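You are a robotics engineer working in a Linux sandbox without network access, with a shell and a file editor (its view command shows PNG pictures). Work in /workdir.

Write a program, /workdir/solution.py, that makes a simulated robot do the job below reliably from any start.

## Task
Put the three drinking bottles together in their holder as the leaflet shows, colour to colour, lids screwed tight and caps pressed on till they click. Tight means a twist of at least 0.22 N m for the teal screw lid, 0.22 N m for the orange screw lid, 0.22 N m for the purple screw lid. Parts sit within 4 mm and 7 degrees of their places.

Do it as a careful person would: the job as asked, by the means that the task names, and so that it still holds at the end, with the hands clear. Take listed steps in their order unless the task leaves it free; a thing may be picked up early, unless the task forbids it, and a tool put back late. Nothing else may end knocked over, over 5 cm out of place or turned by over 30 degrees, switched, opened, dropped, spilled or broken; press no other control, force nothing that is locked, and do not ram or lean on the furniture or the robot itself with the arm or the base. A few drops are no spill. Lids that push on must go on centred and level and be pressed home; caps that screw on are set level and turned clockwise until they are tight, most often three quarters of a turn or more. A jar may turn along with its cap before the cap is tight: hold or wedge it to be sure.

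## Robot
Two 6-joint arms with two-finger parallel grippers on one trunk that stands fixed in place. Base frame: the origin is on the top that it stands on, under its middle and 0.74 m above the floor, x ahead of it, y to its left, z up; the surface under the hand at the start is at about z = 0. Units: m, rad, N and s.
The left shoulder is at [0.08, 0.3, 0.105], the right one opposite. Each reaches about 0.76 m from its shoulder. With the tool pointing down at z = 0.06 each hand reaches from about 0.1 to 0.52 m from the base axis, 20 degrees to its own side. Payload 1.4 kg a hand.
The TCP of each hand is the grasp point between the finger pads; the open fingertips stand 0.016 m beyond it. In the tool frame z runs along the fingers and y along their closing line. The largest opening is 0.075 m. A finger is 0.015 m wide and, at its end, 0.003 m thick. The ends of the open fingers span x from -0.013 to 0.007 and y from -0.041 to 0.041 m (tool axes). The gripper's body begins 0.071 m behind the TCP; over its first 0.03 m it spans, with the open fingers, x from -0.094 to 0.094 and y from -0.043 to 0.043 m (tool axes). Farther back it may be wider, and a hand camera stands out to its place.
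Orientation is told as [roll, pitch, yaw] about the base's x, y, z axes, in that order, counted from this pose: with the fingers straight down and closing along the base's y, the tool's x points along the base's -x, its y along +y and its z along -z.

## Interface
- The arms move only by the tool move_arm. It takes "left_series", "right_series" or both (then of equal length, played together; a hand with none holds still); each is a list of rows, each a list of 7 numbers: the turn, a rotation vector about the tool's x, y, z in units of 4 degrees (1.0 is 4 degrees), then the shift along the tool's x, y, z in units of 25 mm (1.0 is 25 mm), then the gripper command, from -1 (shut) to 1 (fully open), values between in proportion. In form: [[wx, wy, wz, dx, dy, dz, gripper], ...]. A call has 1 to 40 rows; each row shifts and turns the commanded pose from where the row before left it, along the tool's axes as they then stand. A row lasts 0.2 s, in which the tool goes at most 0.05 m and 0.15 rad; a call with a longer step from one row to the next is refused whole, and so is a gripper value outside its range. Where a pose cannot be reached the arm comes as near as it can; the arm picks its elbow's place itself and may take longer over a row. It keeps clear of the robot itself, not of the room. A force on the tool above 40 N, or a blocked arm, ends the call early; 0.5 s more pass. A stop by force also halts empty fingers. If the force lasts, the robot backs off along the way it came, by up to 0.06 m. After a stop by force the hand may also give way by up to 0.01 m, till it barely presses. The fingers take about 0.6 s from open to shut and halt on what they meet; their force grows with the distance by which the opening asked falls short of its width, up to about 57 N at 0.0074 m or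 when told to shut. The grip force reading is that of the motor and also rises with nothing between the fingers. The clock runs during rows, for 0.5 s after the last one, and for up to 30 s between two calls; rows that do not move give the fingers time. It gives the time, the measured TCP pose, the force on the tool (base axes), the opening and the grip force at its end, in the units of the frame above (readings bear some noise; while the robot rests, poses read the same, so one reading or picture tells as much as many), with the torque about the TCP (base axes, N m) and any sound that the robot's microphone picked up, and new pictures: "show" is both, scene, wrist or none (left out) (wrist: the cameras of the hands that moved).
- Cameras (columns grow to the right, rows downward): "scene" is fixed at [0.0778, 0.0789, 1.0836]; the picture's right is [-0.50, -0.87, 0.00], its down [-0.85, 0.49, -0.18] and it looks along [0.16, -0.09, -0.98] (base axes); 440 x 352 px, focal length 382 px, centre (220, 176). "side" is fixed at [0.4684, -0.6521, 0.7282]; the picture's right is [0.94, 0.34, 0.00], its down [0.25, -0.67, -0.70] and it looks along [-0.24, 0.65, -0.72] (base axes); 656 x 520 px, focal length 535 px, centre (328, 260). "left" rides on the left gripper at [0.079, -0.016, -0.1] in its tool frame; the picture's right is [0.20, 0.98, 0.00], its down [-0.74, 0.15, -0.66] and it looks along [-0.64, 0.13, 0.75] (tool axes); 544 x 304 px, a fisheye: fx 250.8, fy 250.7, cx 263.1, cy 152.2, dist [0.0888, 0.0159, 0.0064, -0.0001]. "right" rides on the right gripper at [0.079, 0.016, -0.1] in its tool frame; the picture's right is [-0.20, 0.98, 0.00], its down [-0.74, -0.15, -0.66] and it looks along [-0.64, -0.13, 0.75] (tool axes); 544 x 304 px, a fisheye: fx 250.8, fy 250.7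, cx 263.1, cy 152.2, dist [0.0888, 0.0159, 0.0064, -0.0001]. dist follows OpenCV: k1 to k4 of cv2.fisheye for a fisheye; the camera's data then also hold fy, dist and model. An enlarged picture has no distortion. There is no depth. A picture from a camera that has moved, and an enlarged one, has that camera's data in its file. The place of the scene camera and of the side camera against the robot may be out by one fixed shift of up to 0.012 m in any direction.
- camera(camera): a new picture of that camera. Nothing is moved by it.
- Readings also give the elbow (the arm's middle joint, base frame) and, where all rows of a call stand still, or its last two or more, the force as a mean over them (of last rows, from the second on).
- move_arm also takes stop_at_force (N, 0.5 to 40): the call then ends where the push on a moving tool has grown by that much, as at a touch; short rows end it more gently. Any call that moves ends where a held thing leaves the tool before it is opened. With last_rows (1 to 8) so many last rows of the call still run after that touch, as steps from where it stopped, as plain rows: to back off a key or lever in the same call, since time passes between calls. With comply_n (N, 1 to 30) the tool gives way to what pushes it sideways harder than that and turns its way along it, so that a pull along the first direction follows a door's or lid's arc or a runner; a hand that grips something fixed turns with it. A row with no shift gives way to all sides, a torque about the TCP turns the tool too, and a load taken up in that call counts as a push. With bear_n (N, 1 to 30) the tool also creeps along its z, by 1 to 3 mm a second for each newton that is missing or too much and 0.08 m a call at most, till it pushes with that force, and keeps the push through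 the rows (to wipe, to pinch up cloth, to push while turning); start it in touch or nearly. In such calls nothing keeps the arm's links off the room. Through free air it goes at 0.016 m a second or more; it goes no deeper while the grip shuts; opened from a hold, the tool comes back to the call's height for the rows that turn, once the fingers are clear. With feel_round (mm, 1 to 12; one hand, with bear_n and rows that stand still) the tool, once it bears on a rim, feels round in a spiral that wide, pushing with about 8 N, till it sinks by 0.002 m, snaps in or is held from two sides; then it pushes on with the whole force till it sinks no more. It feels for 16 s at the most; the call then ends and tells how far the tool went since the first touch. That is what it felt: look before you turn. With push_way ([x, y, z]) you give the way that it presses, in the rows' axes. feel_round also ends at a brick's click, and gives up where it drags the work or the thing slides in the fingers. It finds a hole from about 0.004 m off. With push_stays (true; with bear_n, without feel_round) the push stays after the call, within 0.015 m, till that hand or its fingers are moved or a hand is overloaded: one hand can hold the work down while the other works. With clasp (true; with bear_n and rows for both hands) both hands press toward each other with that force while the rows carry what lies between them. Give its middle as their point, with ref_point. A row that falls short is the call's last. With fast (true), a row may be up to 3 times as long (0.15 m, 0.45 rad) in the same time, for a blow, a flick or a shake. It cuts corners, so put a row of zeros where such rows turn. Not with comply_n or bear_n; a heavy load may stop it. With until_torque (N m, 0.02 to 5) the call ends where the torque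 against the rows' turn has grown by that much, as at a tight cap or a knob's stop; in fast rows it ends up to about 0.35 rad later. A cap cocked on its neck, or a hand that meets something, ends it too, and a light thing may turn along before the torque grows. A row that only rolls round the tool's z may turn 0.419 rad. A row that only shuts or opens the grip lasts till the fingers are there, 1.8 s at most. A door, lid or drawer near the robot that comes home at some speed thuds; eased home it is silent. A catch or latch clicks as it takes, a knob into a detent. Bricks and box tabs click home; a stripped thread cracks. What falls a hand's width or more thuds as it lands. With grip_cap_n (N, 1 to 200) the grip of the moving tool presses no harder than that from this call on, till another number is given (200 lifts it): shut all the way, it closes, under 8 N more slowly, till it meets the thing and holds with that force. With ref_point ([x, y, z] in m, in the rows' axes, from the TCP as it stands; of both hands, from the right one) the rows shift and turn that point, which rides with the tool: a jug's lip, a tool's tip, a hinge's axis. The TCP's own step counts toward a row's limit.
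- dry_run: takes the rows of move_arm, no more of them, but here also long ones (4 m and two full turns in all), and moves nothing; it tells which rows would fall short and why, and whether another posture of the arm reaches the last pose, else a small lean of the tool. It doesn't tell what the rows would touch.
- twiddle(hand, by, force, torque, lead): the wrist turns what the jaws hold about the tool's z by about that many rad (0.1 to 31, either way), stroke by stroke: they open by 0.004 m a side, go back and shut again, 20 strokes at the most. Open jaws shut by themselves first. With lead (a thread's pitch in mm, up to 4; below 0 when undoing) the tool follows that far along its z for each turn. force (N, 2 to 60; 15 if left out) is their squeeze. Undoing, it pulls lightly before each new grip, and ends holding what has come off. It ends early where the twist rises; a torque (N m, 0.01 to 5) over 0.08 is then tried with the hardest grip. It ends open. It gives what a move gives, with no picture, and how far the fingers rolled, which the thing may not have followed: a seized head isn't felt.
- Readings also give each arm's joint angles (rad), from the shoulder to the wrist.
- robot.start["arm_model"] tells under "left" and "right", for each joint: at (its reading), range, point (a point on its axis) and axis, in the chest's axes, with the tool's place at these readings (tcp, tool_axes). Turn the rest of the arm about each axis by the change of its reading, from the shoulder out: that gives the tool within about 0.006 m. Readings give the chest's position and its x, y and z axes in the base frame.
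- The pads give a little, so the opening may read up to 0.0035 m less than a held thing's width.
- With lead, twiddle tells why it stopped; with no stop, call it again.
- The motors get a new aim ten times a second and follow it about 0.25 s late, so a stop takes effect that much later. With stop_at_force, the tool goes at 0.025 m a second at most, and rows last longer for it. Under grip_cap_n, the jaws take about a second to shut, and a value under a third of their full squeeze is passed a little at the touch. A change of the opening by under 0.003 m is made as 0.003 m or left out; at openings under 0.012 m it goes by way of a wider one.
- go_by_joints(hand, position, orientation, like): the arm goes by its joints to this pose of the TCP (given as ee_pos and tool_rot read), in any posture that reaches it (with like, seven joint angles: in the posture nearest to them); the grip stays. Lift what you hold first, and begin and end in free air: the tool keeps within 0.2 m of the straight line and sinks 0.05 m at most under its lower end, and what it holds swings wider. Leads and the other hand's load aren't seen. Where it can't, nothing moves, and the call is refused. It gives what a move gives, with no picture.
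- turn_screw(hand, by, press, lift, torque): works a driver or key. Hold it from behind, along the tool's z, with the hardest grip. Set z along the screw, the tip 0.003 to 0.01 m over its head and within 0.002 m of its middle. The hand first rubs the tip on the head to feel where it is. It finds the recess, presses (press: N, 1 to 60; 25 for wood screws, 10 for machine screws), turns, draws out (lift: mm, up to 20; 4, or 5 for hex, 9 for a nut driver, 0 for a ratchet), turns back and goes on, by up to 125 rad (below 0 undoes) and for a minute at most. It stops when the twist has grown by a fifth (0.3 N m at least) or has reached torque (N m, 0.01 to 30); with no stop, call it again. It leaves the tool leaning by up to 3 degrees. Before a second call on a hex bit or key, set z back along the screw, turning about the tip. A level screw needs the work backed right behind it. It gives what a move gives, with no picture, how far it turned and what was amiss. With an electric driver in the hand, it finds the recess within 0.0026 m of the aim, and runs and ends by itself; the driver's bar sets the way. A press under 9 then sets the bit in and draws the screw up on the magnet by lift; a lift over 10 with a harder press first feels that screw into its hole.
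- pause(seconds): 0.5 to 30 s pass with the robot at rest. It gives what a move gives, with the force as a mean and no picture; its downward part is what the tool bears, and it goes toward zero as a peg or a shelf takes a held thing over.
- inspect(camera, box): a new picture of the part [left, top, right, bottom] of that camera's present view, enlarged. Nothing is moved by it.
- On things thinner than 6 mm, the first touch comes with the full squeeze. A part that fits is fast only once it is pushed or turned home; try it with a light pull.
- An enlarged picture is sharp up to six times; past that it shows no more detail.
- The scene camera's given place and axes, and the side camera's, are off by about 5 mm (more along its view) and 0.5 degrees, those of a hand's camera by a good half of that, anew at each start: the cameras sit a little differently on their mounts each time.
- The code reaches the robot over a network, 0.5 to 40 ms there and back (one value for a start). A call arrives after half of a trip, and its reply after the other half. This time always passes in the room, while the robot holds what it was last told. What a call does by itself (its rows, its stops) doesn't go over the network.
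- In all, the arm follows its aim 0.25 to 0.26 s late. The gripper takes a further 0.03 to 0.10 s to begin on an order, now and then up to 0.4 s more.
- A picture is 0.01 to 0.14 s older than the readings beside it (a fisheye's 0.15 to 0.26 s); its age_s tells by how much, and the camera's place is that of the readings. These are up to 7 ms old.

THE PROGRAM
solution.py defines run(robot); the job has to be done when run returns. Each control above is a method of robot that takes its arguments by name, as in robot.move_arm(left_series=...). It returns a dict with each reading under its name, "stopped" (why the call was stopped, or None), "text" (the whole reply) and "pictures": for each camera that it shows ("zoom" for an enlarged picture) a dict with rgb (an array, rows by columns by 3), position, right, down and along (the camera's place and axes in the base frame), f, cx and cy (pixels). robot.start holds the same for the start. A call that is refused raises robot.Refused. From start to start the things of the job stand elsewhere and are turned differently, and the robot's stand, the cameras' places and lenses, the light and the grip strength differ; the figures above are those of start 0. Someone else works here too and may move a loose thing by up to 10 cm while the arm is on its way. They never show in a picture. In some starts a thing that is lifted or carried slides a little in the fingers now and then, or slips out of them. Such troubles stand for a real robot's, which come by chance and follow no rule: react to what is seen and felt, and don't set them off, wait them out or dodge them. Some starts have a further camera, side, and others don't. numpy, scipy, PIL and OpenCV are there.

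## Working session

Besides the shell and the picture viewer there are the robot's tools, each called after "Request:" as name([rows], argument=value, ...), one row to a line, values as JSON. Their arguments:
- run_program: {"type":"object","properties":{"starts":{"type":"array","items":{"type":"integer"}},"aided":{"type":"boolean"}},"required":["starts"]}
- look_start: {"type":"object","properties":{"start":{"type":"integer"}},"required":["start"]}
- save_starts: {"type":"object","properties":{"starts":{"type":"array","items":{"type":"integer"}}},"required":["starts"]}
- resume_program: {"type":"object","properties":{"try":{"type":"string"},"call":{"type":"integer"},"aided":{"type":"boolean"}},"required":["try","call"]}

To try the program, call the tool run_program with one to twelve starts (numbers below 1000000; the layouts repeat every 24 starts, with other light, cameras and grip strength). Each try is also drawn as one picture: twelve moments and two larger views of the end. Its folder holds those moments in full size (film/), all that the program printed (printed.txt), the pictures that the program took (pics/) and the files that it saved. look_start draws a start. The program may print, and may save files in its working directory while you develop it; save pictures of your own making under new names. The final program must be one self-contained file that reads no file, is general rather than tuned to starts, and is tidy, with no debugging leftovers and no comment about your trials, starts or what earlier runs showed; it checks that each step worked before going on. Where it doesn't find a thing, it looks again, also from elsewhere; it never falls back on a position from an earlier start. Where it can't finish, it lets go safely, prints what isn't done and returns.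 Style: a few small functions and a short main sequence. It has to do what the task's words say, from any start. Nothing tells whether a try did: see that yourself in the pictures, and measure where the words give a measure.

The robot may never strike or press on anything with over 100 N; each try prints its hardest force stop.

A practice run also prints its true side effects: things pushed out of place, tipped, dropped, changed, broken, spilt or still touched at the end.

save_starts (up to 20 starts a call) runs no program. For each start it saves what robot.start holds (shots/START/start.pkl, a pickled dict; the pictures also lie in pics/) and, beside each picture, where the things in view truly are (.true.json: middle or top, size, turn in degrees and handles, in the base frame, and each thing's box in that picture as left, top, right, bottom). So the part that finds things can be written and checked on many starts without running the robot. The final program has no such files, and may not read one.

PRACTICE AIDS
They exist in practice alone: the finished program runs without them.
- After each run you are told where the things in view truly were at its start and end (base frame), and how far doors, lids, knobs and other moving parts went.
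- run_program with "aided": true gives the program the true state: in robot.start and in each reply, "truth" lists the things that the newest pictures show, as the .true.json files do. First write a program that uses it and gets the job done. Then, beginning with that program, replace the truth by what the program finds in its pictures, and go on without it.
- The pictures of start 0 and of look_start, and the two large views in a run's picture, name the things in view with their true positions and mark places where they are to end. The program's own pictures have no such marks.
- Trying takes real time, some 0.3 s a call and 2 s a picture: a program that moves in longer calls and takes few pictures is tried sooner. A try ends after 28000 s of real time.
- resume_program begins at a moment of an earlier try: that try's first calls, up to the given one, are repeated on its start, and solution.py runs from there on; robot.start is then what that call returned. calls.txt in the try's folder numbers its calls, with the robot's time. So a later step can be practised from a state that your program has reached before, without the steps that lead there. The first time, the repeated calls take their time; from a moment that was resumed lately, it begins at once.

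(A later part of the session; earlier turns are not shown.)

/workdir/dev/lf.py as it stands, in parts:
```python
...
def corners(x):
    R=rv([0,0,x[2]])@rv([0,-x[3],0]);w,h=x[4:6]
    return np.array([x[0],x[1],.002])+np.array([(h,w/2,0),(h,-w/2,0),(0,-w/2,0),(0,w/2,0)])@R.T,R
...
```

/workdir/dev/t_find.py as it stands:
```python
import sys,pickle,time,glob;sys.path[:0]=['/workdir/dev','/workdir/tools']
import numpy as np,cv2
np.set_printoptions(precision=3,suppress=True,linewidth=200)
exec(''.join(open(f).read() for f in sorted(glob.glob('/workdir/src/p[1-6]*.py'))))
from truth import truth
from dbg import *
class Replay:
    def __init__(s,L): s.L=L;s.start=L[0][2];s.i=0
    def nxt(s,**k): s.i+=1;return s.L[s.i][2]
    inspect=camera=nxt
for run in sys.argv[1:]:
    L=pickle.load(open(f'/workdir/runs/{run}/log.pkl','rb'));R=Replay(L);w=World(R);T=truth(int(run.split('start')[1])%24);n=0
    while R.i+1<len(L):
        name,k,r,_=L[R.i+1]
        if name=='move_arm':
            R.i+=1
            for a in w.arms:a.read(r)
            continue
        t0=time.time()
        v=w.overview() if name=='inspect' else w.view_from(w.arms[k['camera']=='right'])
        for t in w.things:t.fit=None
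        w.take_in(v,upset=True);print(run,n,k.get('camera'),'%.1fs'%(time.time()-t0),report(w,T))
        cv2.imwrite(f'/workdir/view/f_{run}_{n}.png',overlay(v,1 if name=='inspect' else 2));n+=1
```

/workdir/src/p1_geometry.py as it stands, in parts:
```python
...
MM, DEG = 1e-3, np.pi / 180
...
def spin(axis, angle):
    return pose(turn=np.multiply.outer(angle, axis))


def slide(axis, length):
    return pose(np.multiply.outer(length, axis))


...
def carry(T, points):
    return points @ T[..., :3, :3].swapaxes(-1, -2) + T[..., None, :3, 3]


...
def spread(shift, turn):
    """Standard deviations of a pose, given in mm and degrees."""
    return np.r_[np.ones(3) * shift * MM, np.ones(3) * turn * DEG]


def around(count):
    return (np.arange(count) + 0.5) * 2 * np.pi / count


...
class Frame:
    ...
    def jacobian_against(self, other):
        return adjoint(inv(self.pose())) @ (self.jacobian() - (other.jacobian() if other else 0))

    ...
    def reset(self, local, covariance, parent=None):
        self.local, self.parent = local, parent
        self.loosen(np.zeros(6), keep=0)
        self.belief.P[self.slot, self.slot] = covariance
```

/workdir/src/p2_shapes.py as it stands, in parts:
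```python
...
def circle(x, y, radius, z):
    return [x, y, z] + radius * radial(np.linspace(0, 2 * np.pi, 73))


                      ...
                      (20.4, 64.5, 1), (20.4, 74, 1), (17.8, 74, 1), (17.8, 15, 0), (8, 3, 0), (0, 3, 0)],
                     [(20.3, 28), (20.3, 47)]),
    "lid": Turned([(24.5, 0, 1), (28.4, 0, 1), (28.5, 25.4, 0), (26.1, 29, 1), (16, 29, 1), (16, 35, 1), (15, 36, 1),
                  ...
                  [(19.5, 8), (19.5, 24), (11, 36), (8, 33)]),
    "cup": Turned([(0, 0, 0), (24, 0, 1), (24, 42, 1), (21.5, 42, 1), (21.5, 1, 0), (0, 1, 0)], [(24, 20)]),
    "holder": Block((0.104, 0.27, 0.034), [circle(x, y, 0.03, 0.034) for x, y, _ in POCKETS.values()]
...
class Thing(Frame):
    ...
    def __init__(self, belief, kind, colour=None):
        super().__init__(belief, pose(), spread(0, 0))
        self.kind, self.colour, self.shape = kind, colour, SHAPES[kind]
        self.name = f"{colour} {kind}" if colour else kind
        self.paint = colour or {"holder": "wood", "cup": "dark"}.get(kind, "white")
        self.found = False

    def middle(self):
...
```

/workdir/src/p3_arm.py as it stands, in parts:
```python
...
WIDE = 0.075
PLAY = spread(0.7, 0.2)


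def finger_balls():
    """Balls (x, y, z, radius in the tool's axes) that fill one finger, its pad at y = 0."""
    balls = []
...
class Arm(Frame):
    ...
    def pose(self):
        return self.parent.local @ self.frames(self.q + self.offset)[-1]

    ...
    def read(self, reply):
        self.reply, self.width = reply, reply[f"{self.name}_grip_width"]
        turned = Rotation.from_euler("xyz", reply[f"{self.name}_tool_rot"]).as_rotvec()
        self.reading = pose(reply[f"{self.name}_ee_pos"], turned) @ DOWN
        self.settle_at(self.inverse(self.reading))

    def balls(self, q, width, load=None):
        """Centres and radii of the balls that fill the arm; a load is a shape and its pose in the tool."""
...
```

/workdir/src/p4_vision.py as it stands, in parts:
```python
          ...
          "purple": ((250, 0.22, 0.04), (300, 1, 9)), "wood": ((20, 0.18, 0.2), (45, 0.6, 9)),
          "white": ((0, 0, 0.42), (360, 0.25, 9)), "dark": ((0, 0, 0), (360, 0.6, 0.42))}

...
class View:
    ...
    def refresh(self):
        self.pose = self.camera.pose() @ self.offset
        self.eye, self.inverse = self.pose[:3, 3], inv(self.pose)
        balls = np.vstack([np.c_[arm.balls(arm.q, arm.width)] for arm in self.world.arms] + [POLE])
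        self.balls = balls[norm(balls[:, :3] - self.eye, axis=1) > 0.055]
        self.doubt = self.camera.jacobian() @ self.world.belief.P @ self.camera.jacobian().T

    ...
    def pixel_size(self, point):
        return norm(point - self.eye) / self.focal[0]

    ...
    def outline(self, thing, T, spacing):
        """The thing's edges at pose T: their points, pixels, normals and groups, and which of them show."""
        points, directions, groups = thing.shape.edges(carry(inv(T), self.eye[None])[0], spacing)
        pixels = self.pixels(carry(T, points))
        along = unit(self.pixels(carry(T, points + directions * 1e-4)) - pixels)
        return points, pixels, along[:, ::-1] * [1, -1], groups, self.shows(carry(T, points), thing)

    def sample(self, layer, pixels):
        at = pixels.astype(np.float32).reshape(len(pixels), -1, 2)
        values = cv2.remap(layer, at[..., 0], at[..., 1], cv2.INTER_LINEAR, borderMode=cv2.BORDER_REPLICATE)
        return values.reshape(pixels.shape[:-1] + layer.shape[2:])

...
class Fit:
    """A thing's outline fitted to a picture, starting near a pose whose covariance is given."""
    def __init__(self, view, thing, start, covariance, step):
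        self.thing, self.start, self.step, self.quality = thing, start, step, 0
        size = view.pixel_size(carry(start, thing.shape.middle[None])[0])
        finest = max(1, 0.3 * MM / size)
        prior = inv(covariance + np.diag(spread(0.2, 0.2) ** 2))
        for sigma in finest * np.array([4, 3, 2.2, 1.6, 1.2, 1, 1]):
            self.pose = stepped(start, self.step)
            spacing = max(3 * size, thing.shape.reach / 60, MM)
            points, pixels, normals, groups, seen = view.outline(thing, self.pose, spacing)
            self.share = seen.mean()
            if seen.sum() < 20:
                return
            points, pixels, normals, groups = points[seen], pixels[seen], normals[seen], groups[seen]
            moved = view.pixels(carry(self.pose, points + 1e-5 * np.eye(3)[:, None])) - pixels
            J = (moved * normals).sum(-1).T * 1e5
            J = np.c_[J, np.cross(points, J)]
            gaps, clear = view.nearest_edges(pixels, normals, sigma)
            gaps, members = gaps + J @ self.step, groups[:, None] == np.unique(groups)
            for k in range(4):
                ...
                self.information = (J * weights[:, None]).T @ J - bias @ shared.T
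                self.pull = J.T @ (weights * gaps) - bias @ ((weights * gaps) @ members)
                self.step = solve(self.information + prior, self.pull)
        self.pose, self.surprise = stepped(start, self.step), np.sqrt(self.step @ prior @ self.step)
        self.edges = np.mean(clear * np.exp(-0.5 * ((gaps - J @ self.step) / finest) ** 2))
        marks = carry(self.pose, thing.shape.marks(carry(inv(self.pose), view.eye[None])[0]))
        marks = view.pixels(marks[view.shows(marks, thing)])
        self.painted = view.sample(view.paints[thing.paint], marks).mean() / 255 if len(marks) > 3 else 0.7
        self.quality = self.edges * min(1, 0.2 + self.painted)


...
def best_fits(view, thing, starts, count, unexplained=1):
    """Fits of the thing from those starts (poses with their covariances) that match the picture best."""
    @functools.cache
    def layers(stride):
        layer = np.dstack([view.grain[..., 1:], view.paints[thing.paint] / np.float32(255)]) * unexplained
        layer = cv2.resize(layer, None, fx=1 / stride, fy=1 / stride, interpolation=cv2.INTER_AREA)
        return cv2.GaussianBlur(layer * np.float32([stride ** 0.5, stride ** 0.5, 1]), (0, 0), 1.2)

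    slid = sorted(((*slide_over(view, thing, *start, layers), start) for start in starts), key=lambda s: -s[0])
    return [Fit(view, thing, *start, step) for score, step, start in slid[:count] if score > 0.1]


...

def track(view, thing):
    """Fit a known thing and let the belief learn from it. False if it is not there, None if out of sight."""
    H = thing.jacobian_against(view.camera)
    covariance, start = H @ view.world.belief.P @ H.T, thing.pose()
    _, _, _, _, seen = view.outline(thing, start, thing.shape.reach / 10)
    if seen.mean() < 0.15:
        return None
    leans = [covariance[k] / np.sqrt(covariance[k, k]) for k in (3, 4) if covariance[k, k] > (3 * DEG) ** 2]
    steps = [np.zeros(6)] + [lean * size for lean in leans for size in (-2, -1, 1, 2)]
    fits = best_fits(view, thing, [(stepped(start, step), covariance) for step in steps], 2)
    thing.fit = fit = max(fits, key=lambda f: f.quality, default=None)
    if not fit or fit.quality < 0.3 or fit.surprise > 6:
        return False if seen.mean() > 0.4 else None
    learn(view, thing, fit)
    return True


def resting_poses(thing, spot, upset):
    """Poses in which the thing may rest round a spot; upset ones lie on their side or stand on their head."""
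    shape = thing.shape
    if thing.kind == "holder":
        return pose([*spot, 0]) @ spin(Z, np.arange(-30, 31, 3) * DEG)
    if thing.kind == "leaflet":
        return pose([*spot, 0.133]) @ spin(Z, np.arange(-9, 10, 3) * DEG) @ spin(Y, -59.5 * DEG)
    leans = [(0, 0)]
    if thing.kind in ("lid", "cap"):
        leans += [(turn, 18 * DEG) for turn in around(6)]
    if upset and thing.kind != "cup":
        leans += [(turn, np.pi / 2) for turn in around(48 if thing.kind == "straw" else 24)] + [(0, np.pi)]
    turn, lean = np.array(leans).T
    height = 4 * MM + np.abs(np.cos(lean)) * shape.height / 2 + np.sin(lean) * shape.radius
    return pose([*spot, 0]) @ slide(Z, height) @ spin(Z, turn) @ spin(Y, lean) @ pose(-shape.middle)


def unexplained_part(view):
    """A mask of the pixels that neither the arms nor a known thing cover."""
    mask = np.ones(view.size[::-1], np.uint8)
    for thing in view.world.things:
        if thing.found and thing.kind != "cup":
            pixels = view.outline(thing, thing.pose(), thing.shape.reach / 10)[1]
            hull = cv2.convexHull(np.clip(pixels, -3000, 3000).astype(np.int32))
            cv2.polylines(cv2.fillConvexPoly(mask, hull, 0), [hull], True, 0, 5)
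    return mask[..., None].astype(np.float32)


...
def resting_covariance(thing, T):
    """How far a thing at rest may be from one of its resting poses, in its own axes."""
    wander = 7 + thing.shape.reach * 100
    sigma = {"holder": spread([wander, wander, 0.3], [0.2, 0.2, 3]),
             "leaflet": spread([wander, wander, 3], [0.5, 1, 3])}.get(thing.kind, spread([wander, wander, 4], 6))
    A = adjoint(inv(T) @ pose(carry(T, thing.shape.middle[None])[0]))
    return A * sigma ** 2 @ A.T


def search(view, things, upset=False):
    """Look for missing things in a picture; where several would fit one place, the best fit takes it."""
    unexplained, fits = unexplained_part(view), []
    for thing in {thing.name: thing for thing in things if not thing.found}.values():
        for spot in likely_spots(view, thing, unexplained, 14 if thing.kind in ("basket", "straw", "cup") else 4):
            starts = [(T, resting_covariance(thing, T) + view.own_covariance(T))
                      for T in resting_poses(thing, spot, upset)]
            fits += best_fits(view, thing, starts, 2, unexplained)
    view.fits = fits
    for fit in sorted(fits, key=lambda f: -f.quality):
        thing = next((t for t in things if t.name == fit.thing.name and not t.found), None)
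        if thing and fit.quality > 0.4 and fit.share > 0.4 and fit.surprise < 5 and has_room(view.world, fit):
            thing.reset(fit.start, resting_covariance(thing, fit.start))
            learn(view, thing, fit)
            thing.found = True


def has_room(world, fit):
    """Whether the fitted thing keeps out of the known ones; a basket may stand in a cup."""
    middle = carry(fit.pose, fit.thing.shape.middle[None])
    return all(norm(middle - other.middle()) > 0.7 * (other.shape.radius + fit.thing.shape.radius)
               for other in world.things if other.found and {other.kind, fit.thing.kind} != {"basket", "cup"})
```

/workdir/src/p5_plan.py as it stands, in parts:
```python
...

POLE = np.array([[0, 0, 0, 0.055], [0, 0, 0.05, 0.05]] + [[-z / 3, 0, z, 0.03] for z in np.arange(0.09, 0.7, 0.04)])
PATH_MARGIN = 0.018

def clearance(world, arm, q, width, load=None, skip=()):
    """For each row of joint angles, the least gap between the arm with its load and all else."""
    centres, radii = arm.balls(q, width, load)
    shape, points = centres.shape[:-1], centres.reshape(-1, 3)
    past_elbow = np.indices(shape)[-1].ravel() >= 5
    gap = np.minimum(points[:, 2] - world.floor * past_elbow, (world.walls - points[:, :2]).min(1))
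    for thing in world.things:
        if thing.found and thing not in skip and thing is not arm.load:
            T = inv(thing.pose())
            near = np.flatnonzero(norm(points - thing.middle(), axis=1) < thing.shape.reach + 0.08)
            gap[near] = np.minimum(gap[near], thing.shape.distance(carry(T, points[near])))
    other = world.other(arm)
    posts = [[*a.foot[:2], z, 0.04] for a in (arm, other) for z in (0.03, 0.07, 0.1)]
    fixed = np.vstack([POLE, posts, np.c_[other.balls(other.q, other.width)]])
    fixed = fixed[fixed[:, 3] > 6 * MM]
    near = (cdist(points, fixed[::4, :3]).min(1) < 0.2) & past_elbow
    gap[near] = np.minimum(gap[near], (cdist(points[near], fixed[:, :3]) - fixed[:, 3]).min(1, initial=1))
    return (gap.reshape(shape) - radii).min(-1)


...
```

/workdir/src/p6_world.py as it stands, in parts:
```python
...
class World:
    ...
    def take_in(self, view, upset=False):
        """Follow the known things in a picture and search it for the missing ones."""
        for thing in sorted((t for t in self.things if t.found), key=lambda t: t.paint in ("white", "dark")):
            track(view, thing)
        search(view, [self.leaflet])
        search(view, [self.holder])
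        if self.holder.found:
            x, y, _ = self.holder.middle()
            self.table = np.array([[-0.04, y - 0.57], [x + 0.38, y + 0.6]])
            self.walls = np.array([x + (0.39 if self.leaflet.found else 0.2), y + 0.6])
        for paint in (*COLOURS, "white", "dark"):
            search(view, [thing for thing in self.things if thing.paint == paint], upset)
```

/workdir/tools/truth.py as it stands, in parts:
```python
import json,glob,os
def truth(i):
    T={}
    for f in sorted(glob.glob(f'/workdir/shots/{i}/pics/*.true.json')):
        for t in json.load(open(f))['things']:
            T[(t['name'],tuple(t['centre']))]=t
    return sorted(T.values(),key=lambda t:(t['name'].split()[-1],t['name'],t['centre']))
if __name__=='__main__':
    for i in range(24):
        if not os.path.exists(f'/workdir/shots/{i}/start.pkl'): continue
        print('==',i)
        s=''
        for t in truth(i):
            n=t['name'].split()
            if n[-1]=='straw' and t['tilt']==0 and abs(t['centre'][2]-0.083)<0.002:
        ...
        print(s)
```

View /workdir/view/a.png

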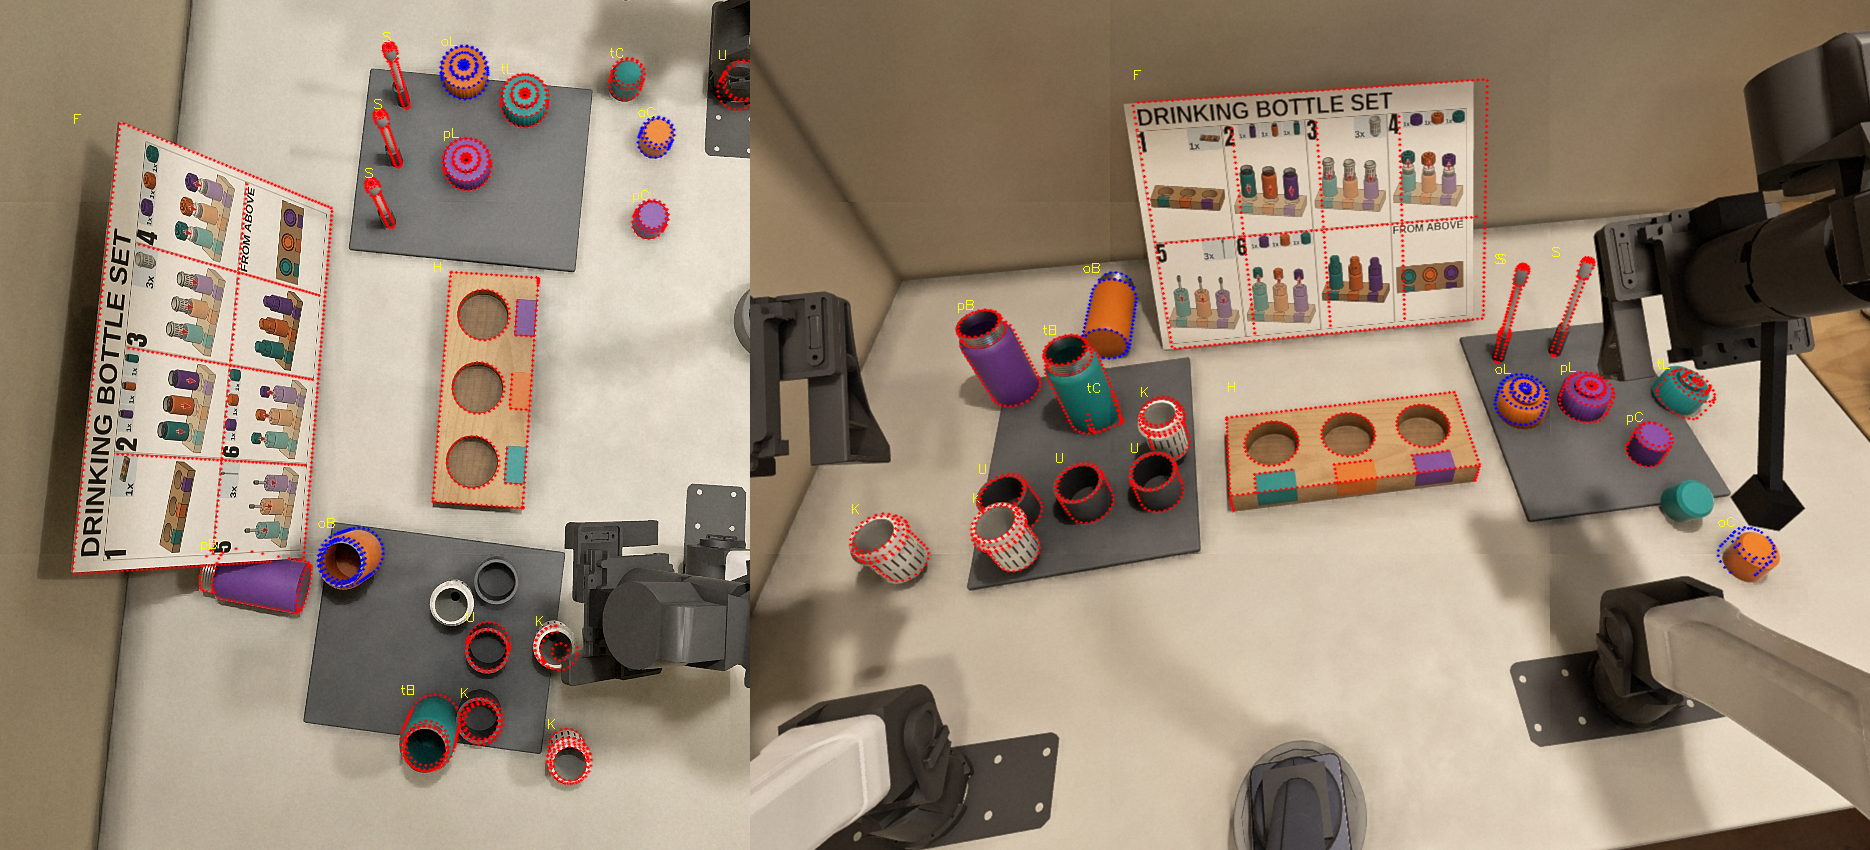

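```bash
cd /workdir/src && python - <<'E'
s=open('p4_vision.py').read()
a=s.index('    view.fits = fits');b=s.index('def has_room')
s=s[:a]+'''    view.fits = fits
    for fit in sorted((f for f in fits if f.quality > 0.35 and f.share > 0.35), key=lambda f: -f.quality * f.share ** 0.3):
        thing = next((t for t in things if t.name == fit.thing.name and not t.found), None)
        T = set_down(fit, view.eye)
        if thing and has_room(view, thing, T, unexplained):
            thing.reset(T, resting_covariance(thing, T))
            thing.found = bool(track(view, thing, least=0.48))
            unexplained = unexplained_part(view)


def set_down(fit, eye):
    """The fitted pose, slid along the line of sight till the thing rests on the table or a board."""
    middle, start = (carry(T, fit.thing.shape.middle[None])[0] for T in (fit.pose, fit.start))
    rest = resting_height(fit.thing.shape, fit.pose[2, 2]) if isinstance(fit.thing.shape, Turned) else start[2]
    return pose((middle - eye) * (rest - middle[2]) / (middle - eye)[2]) @ fit.pose


def has_room(view, thing, T, unexplained):
    """Whether a thing at T keeps out of the known ones, and out of their part of the picture."""
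    _, pixels, _, _, seen = view.outline(thing, T, thing.shape.reach / 10)
    middle = carry(T, thing.shape.middle[None])
    return seen.mean() > 0.35 and view.sample(unexplained, pixels[seen]).mean() > 0.6 and all(
        norm(middle - other.middle()) > 0.7 * (other.shape.radius + thing.shape.radius)
        for other in view.world.things if other.found and {other.kind, thing.kind} != {"basket", "cup"})

'''
s=s.replace('def track(view, thing):','def track(view, thing, least=0.35):').replace("fit.quality < 0.3 or fit.surprise","fit.quality < least or fit.surprise")
a=s.index('    if upset and thing.kind != "cup":');b=s.index('def unexplained_part')
s=s[:a]+'''    if thing.kind in ("bottle", "basket") or upset and thing.kind != "cup":
        leans += [(turn, np.pi / 2) for turn in around(48 if thing.kind == "straw" else 20)]
    if upset and thing.kind not in ("straw", "cup"):
        leans += [(0, np.pi)]
    turn, lean = np.array(leans).T
    middle = pose([*spot, 0]) @ slide(Z, resting_height(shape, np.cos(lean)))
    return middle @ spin(Z, turn) @ spin(Y, lean) @ pose(-shape.middle)


def resting_height(shape, upright):
    """Height of the middle of a round part at rest, half a board over the table; upright is its axis' z."""
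    lowest = np.multiply.outer(np.sqrt(1 - np.minimum(upright ** 2, 1)), shape.corners[:, 0]) \\
        - np.multiply.outer(upright, shape.corners[:, 1] - shape.height / 2)
    return 4 * MM + lowest.max(-1)


'''+s[b:]
s=s.replace('''"white": ((0, 0, 0.42), (360, 0.25, 9)), "dark": ((0, 0, 0), (360, 0.6, 0.42))''','''"white": ((0, 0, 0.45), (360, 0.25, 9)), "dark": ((0, 0, 0), (360, 0.6, 0.6))''')
s=s.replace("spread([wander, wander, 3], [0.5, 1, 3])","spread([wander, wander, 10], [1, 2, 3])")
s=s.replace("for arm in self.world.arms] + [POLE])","for arm in self.world.arms] + [POSTS])")
open('p4_vision.py','w').write(s)
s=open('p2_shapes.py').read()
s=s.replace("[(20.3, 28), (20.3, 47)]),","[(15, 7), (20.3, 17), (20.3, 38), (20.3, 58), (22, 64.5), (19.1, 74)]),").replace("[(24, 20)]),","[(24, 20), (22.7, 42), (21.5, 30)]),")
open('p2_shapes.py','w').write(s)
s=open('p5_plan.py').read()
s=s.replace("POLE = np.array([[0, 0, 0, 0.055], [0, 0, 0.05, 0.05]] + [[-z / 3, 0, z, 0.03] for z in np.arange(0.09, 0.7, 0.04)])\n","")
s=s.replace("""    posts = [[*a.foot[:2], z, 0.04] for a in (arm, other) for z in (0.03, 0.07, 0.1)]
    fixed = np.vstack([POLE, posts, np.c_""","""    fixed = np.vstack([POSTS, np.c_""")
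open('p5_plan.py','w').write(s)
s=open('p3_arm.py').read()
s=s.replace("PLAY = spread(0.7, 0.2)\n","""PLAY = spread(0.7, 0.2)
# Balls for the scene camera's pole and the feet of the arms.
POSTS = np.array([(0, 0, 0, 0.055), (0, 0, 0.05, 0.05)] + [(-z / 3, 0, z, 0.03) for z in np.arange(0.09, 0.7, 0.04)]
                 + [(0.06, y, z, 0.042) for y in (-0.3, 0.3) for z in (0.02, 0.06, 0.1)])
""")
open('p3_arm.py','w').write(s)
s=open('p6_world.py').read()
s=s.replace("""        search(view, [self.leaflet])
        search(view, [self.holder])
""","""        search(view, [self.holder])
        search(view, [self.leaflet])
""")
open('p6_world.py','w').write(s)
E
cd ..; sed -i 's/upset=True/upset=False/' dev/t_find.py; export OMP_NUM_THREADS=1 OPENBLAS_NUM_THREADS=1; (python dev/t_find.py 009_start{0,2,4,11} & python dev/t_find.py 009_start{15,19,21,23}; wait)
```

```text
009_start15 0 scene 14.5s  H:84 F:65 tB:76/16 oB:75/14 pB:75/19 K:61/15 K:64/15 K:53/15 tL:72/10 oL:72/12 pL:72/11 S:68/11 S:68/11 S:67/11 tC:71/13 oC:-- pC:-- U:72 U:71 U:71
009_start19 0 scene 12.6s  H:91 F:59 tB:71/5 oB:58/4 pB:80/6 K:63/8 K:58/12 K:-- tL:77/4 oL:74/4 pL:76/4 S:72/4 S:83/11 S:68/526 tC:86/4 oC:81/6 pC:86/4 U:78 U:75 U:59
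009_start21 0 scene 11.7s  H:90 F:70 tB:80/10 oB:88/7 pB:78/11 K:70/4 K:70/6 K:64/4 tL:77/9 oL:70/11 pL:75/12 S:67/13 S:66/14 S:50/71 tC:-- oC:-- pC:85/12 U:67 U:66 U:63
009_start23 0 scene 15.6s  H:81 F:63 tB:76/16 oB:73/14 pB:68/14 K:67/12 K:67/12 K:54/15 tL:-- oL:70/16 pL:54/15 S:67/17 S:66/15 S:50/461 tC:80/14 oC:-- pC:84/15 U:61 U:50 U:66
009_start0 0 scene 14.6s  H:85 F:70 tB:71/12 oB:72/14 pB:82/13 K:64/10 K:56/402 K:-- tL:74/22 oL:71/18 pL:75/20 S:69/17 S:68/20 S:69/24 tC:-- oC:70/19 pC:69/19 U:67 U:66 U:57
009_start2 0 scene 13.8s  H:88 F:58 tB:69/5 oB:86/6 pB:64/5 K:70/4 K:67/7 K:58/5 tL:74/9 oL:71/6 pL:75/8 S:74/18 S:78/18 S:-- tC:80/5 oC:82/8 pC:86/7 U:66 U:69 U:--
009_start4 0 scene 14.4s  H:86 F:57 tB:67/3 oB:76/3 pB:66/7 K:66/5 K:52/7 K:-- tL:72/13 oL:70/8 pL:67/8 S:80/14 S:78/17 S:67/20 tC:75/11 oC:79/6 pC:84/9 U:72 U:70 U:72
009_start11 0 scene 13.9s  H:87 F:61 tB:73/21 oB:70/18 pB:65/17 K:70/18 K:61/18 K:63/21 tL:76/14 oL:73/13 pL:73/15 S:81/12 S:78/10 S:70/8 tC:72/18 oC:72/19 pC:75/17 U:76 U:74 U:79
```

```bash
cd /workdir; python - <<'E'
import cv2,numpy as np
ims=[cv2.resize(cv2.imread(f'view/f_009_start{i}_0.png')[60:1020,60:1260],None,fx=.75,fy=.75,interpolation=cv2.INTER_AREA) for i in (15,19,23,0)]
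cv2.imwrite('view/a.png',np.vstack([np.hstack(ims[:2]),np.hstack(ims[2:])]))
E
```

```text
(no output)
```

View /workdir/view/a.png

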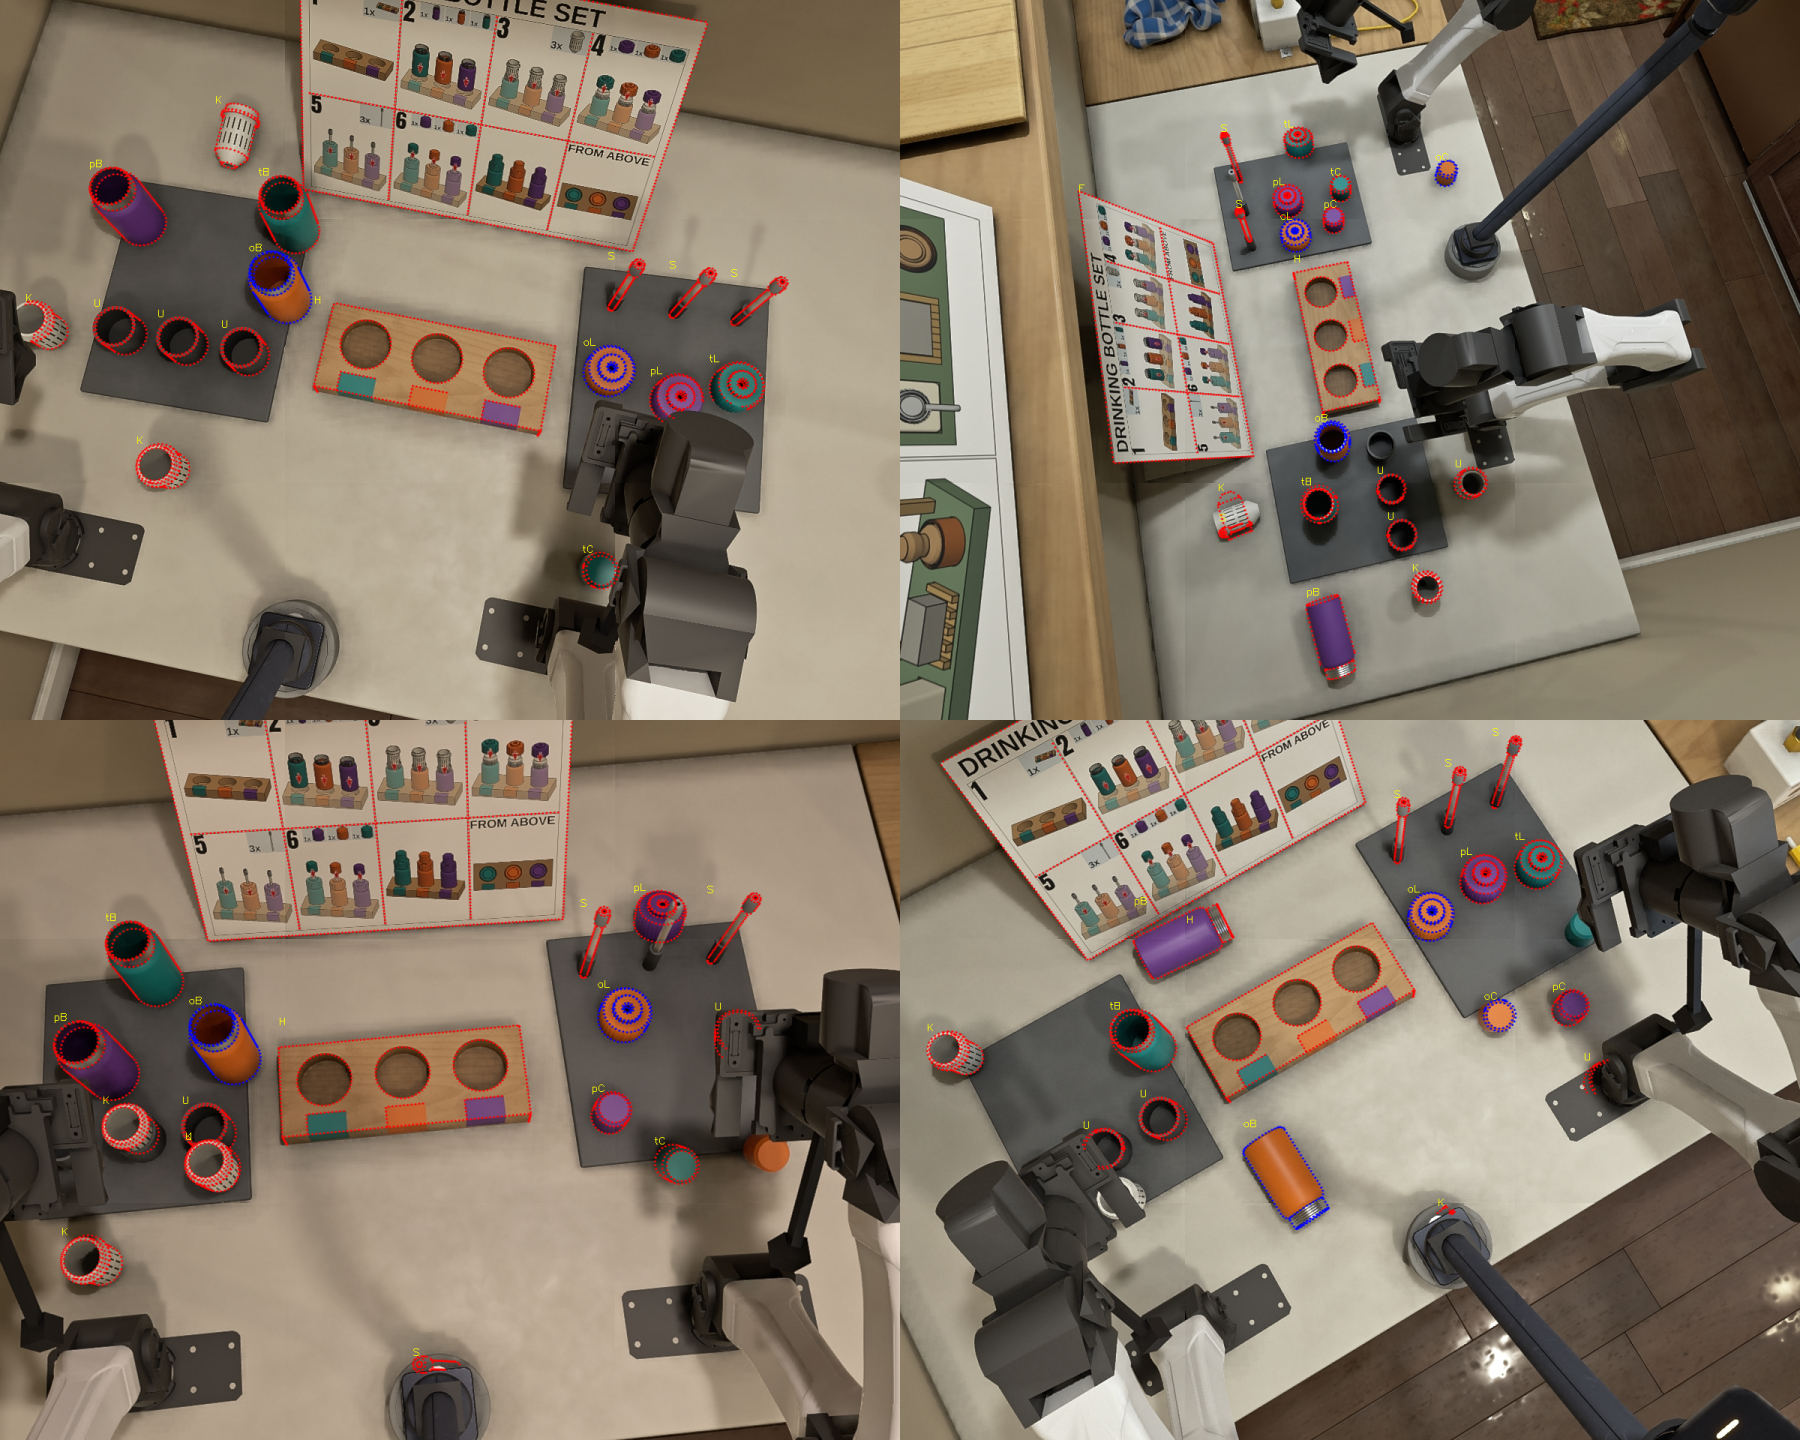

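```bash
cd /workdir/src && python - <<'E'
s=open('p4_vision.py').read()
s=s.replace('''    return mask[..., None].astype(np.float32)
''','''    for *centre, radius in view.balls[carry(view.inverse, view.balls[:, :3])[:, 2] > 0.05]:
        size = (radius + 0.012 * norm(centre - view.eye)) / view.pixel_size(centre)
        cv2.circle(mask, np.clip(view.pixels(np.array([centre]))[0], -3000, 3000).astype(int), int(size), 0, -1)
    return mask[..., None].astype(np.float32)
''')
s=s.replace('''    return seen.mean() > 0.35 and view.sample(unexplained, pixels[seen]).mean() > 0.6 and all(
        norm(middle - other.middle()) > 0.7 * (other.shape.radius + thing.shape.radius)
        for other in view.world.things if other.found and {other.kind, thing.kind} != {"basket", "cup"})
''','''    others = [(*other.middle(), other.shape.radius) for other in view.world.things if other.found]
    others = np.vstack([POSTS * [1, 1, 1, 1.4], *others])
    apart = np.all(cdist(middle, others[:, :3]) > 0.7 * (others[:, 3] + thing.shape.radius))
    return apart and seen.mean() > 0.35 and view.sample(unexplained, pixels[seen]).mean() > 0.6
''')
s=s.replace('''            thing.found = bool(track(view, thing, least=0.48))
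''','''            thing.found, thing.trust = bool(track(view, thing, least=0.5)), 1
''')
s=s.replace('''    H = thing.jacobian_against(view.camera)
    covariance, start = H @ view.world.belief.P @ H.T, thing.pose()
    _, _, _, _, seen = view.outline(thing, start, thing.shape.reach / 10)
    if seen.mean() < 0.15:
        return None
''','''    start = thing.pose()
    seen = view.outline(thing, start, thing.shape.reach / 10)[-1]
    if seen.mean() < 0.15 or view.pixel_size(thing.middle()) > min(thing.shape.radius / 4, 2.5 * MM):
        return None
    H = thing.jacobian_against(view.camera)
    covariance = H @ view.world.belief.P @ H.T
''')
s=s.replace("    return [Fit(view, thing, *start, step) for score, step, start in slid[:count] if score > 0.1]","    return [Fit(view, thing, *start, step) for score, step, start in slid[:count] if score > 0.2]")
s=s.replace("fits += best_fits(view, thing, starts, 2, unexplained)","fits += best_fits(view, thing, starts, 3, unexplained)")
s=s.replace("            self.share = seen.mean()\n","            self.share = seen.mean()\n")
s=s.replace("self.quality = self.edges * min(1, 0.2 + self.painted)","self.quality = self.edges * min(1, 0.2 + self.painted);self.slid=0")
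s=s.replace(";self.slid=0","")
open('p4_vision.py','w').write(s)
s=open('p2_shapes.py').read()
s=s.replace("        self.found = False\n","        self.found, self.trust = False, 0\n")
open('p2_shapes.py','w').write(s)
s=open('p6_world.py').read()
s=s.replace('''            track(view, thing)
''','''            seen = track(view, thing)
            if seen is not None:
                thing.trust = min(thing.trust + (1 if seen else -1), 3)
                thing.found = thing.trust > 0 or thing.parent is not None
''')
open('p6_world.py','w').write(s)
E
cd ..; export OMP_NUM_THREADS=1 OPENBLAS_NUM_THREADS=1; (python dev/t_find.py 008_start10 009_start7 > /tmp/o1 & python -m cProfile -o /tmp/prof dev/t_find.py 009_start16; wait; cat /tmp/o1); python -c "
import pstats;pstats.Stats('/tmp/prof').sort_stats('cumtime').print_stats(32)" | cut -c1-130 | tail -34
```

```text
009_start16 0 scene 17.0s  H:-- F:65 tB:70/11 oB:76/11 pB:84/12 K:64/13 K:63/10 K:61/10 tL:74/7 oL:70/7 pL:70/6 S:64/9 S:64/439 S:-- tC:73/6 oC:77/6 pC:79/6 U:68 U:66 U:73
009_start16 1 left 3.3s  H:60 F:55 oB:80/9 K:41/7 K:39/8 oL:70/7 S:/441 S:-- U:58 U:71 U:--
009_start16 2 left 6.2s  H:-- F:52 tB:82/7 oB:82/8 pB:77/8 K:-- K:43/7 S:/442 S:-- U:57 U:66 U:52
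009_start16 3 left 5.0s  H:-- tB:70/5 pB:70/6 K:52/5 K:67/5 S:/444 S:-- U:52 U:60
009_start16 4 right 2.7s  H:-- tB:86/5 oB:86/7 K:42/4 K:40/5 oL:65/7 S:/444 S:-- U:61 U:83 U:68
009_start16 5 right 2.9s  H:57 F:43 tB:84/4 oB:38/6 K:50/4 oL:63/8 pL:65/8 S:40/9 S:/445 S:-- pC:83/8 U:57 U:71
009_start16 6 right 1.8s  H:54 F:45 tL:65/10 oL:67/8 pL:64/7 S:54/9 S:/445 S:-- pC:68/8
009_start16 7 left 1.4s  H:72 F:43 tL:62/8 oL:66/5 pL:72/5 S:/447 S:-- tC:79/4 oC:70/6 pC:78/6
008_start10 0 scene 16.0s  H:86/15 F:-- tB:-- oB:87/14 pB:56/18 K:68/16 K:66/16 K:65/14 tL:65/20 oL:73/18 pL:70/20 S:78/24 S:74/27 S:55/237 tC:77/19 oC:78/21 pC:83/20 U:70 U:70 U:71
008_start10 1 left 1.1s  H:89/10 F:52 tB:51/17 oB:74/9 pB:39/11 K:52/10 K:55/9 pL:/15 S:/20 S:/22 S:/241 oC:/16
008_start10 2 left 0.5s  tB:87/10 pB:64/10 K:51/9 K:29/8 K:72/9 S:/20 S:/22 S:/241 U:66 U:65 U:59
008_start10 3 left 0.6s  H:90/8 tB:84/8 oB:91/7 pB:71/8 K:26/8 K:64/7 S:/18 S:/20 S:/242 U:41 U:62
008_start10 4 right 0.5s  pB:71/7 K:57/7 K:53/6 K:59/7 S:/18 S:/20 S:/243 U:62 U:70 U:69
008_start10 5 right 0.9s  H:89/8 oB:80/7 pB:74/7 K:54/7 K:55/6 K:63/7 tL:67/10 oL:65/10 pL:69/11 S:/18 S:/20 S:/243 tC:73/10 oC:78/11 pC:77/12 U:57 U:61 U:69
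008_start10 6 right 1.8s  H:89/6 F:-- tL:60/7 oL:65/7 pL:65/7 S:46/12 S:51/140 S:/244 tC:85/9 oC:50/8 pC:81/8
008_start10 7 left 1.1s  H:70/6 F:-- pB:80/5 K:56/5 tL:70/7 oL:67/7 pL:69/7 S:/141 S:/245 tC:77/9 oC:75/8 pC:75/7 U:0 U:72
009_start7 0 scene 14.5s  H:73/18 F:62 tB:68/16 oB:-- pB:74/16 K:68/19 K:68/21 K:-- tL:65/20 oL:71/20 pL:71/22 S:70/20 S:79/26 S:-- tC:77/23 oC:75/23 pC:84/22 U:73 U:69 U:56
009_start7 1 left 4.2s  H:83/13 F:55 tB:86/11 oB:-- pB:80/12 K:/16 K:-- tL:/16 oL:/16 pL:/18 S:/16 S:/23 S:57/330 tC:/18 oC:/18 pC:/17 U:63 U:65 U:14
009_start7 2 left 3.3s  F:44 tB:85/9 oB:-- pB:90/9 K:60/11 K:27/14 K:-- pL:/17 S:/15 S:/22 S:/330 tC:/18 oC:/17 pC:/17 U:65 U:69
009_start7 3 left 2.8s  F:61 tB:76/7 oB:-- pB:84/7 K:64/9 K:59/9 K:-- pL:/15 S:/20 S:/332 tC:/15 oC:/15 U:69 U:57
009_start7 4 right 3.9s  H:69/10 tB:86/6 oB:-- K:33/9 K:-- S:/21 S:-- oC:/15 pC:80/13 U:0 U:68
009_start7 5 right 4.4s  H:82/10 F:47 tB:74/7 oB:-- K:65/14 tL:72/13 oL:67/11 pL:66/12 S:54/17 S:58/15 U:60 U:71
009_start7 6 right 0.8s  H:84/8 oB:-- K:59/10 tL:66/11 oL:68/9 pL:65/10 S:47/10 S:34/15 S:55/8
009_start7 7 left 1.0s  H:82/6 oB:-- K:66/6 tL:63/9 oL:75/7 pL:78/8 tC:82/9 oC:83/9 pC:84/8
    380/1    0.014    0.000   41.177   41.177 {built-in method builtins.exec}
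        1    0.004    0.004   41.177   41.177 dev/t_find.py:1(<module>)
        8    0.001    0.000   40.134    5.017 <string>:896(take_in)
       56    0.010    0.000   37.199    0.664 <string>:756(search)
      344    0.004    0.000   33.848    0.098 <string>:654(best_fits)
     7575    0.139    0.000   19.865    0.003 <string>:535(outline)
55828/50821    0.026    0.000   19.587    0.000 {built-in method builtins.sorted}
     2548    0.044    0.000   19.563    0.008 <string>:662(<genexpr>)
     2204    0.355    0.000   19.519    0.009 <string>:629(slide_over)
      535    0.552    0.001   14.268    0.027 <string>:595(__init__)
    10341    0.116    0.000   13.687    0.001 <string>:528(shows)
    10341    1.455    0.000   13.072    0.001 <string>:579(in_sight)
   136781    4.868    0.000   12.837    0.000 <string>:163(hides)
      169    0.004    0.000    7.132    0.042 <string>:674(track)
     5934    0.548    0.000    6.792    0.001 {built-in method builtins.sum}
     6316    1.904    0.000    6.220    0.001 <string>:197(edges)
   337369    4.402    0.000    5.676    0.000 <string>:647(<genexpr>)
  1114813    3.967    0.000    3.967    0.000 {method 'reduce' of 'numpy.ufunc' objects}
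       98    0.098    0.001    3.868    0.039 <string>:718(unexplained_part)
      344    1.304    0.004    3.289    0.010 <string>:656(layers)
   124894    2.038    0.000    2.670    0.000 <string>:192(distance)
     1259    0.102    0.000    2.314    0.002 <string>:244(edges)
   275231    0.715    0.000    2.303    0.000 <string>:27(unit)
    54918    0.462    0.000    2.177    0.000 <string>:518(pixels)
     3730    0.434    0.000    1.772    0.000 <string>:563(nearest_edges)
   337533    0.129    0.000    1.332    0.000 {method 'sum' of 'numpy.ndarray' objects}
   335165    1.274    0.000    1.274    0.000 {getRectSubPix}
   357954    1.124    0.000    1.227    0.000 <string>:58(carry)
```

```bash
cd /workdir; python - <<'E'
import cv2,numpy as np
g=lambda n:cv2.imread(f'view/f_{n}.png')
a=[cv2.resize(g(n),(900,503),interpolation=cv2.INTER_AREA) for n in('009_start16_1','009_start7_1','008_start10_6','009_start7_6','008_start10_2','009_start16_6')]
cv2.imwrite('view/a.png',np.vstack([np.hstack(a[k:k+2]) for k in(0,2,4)]))
E
```

```text
(no output)
```

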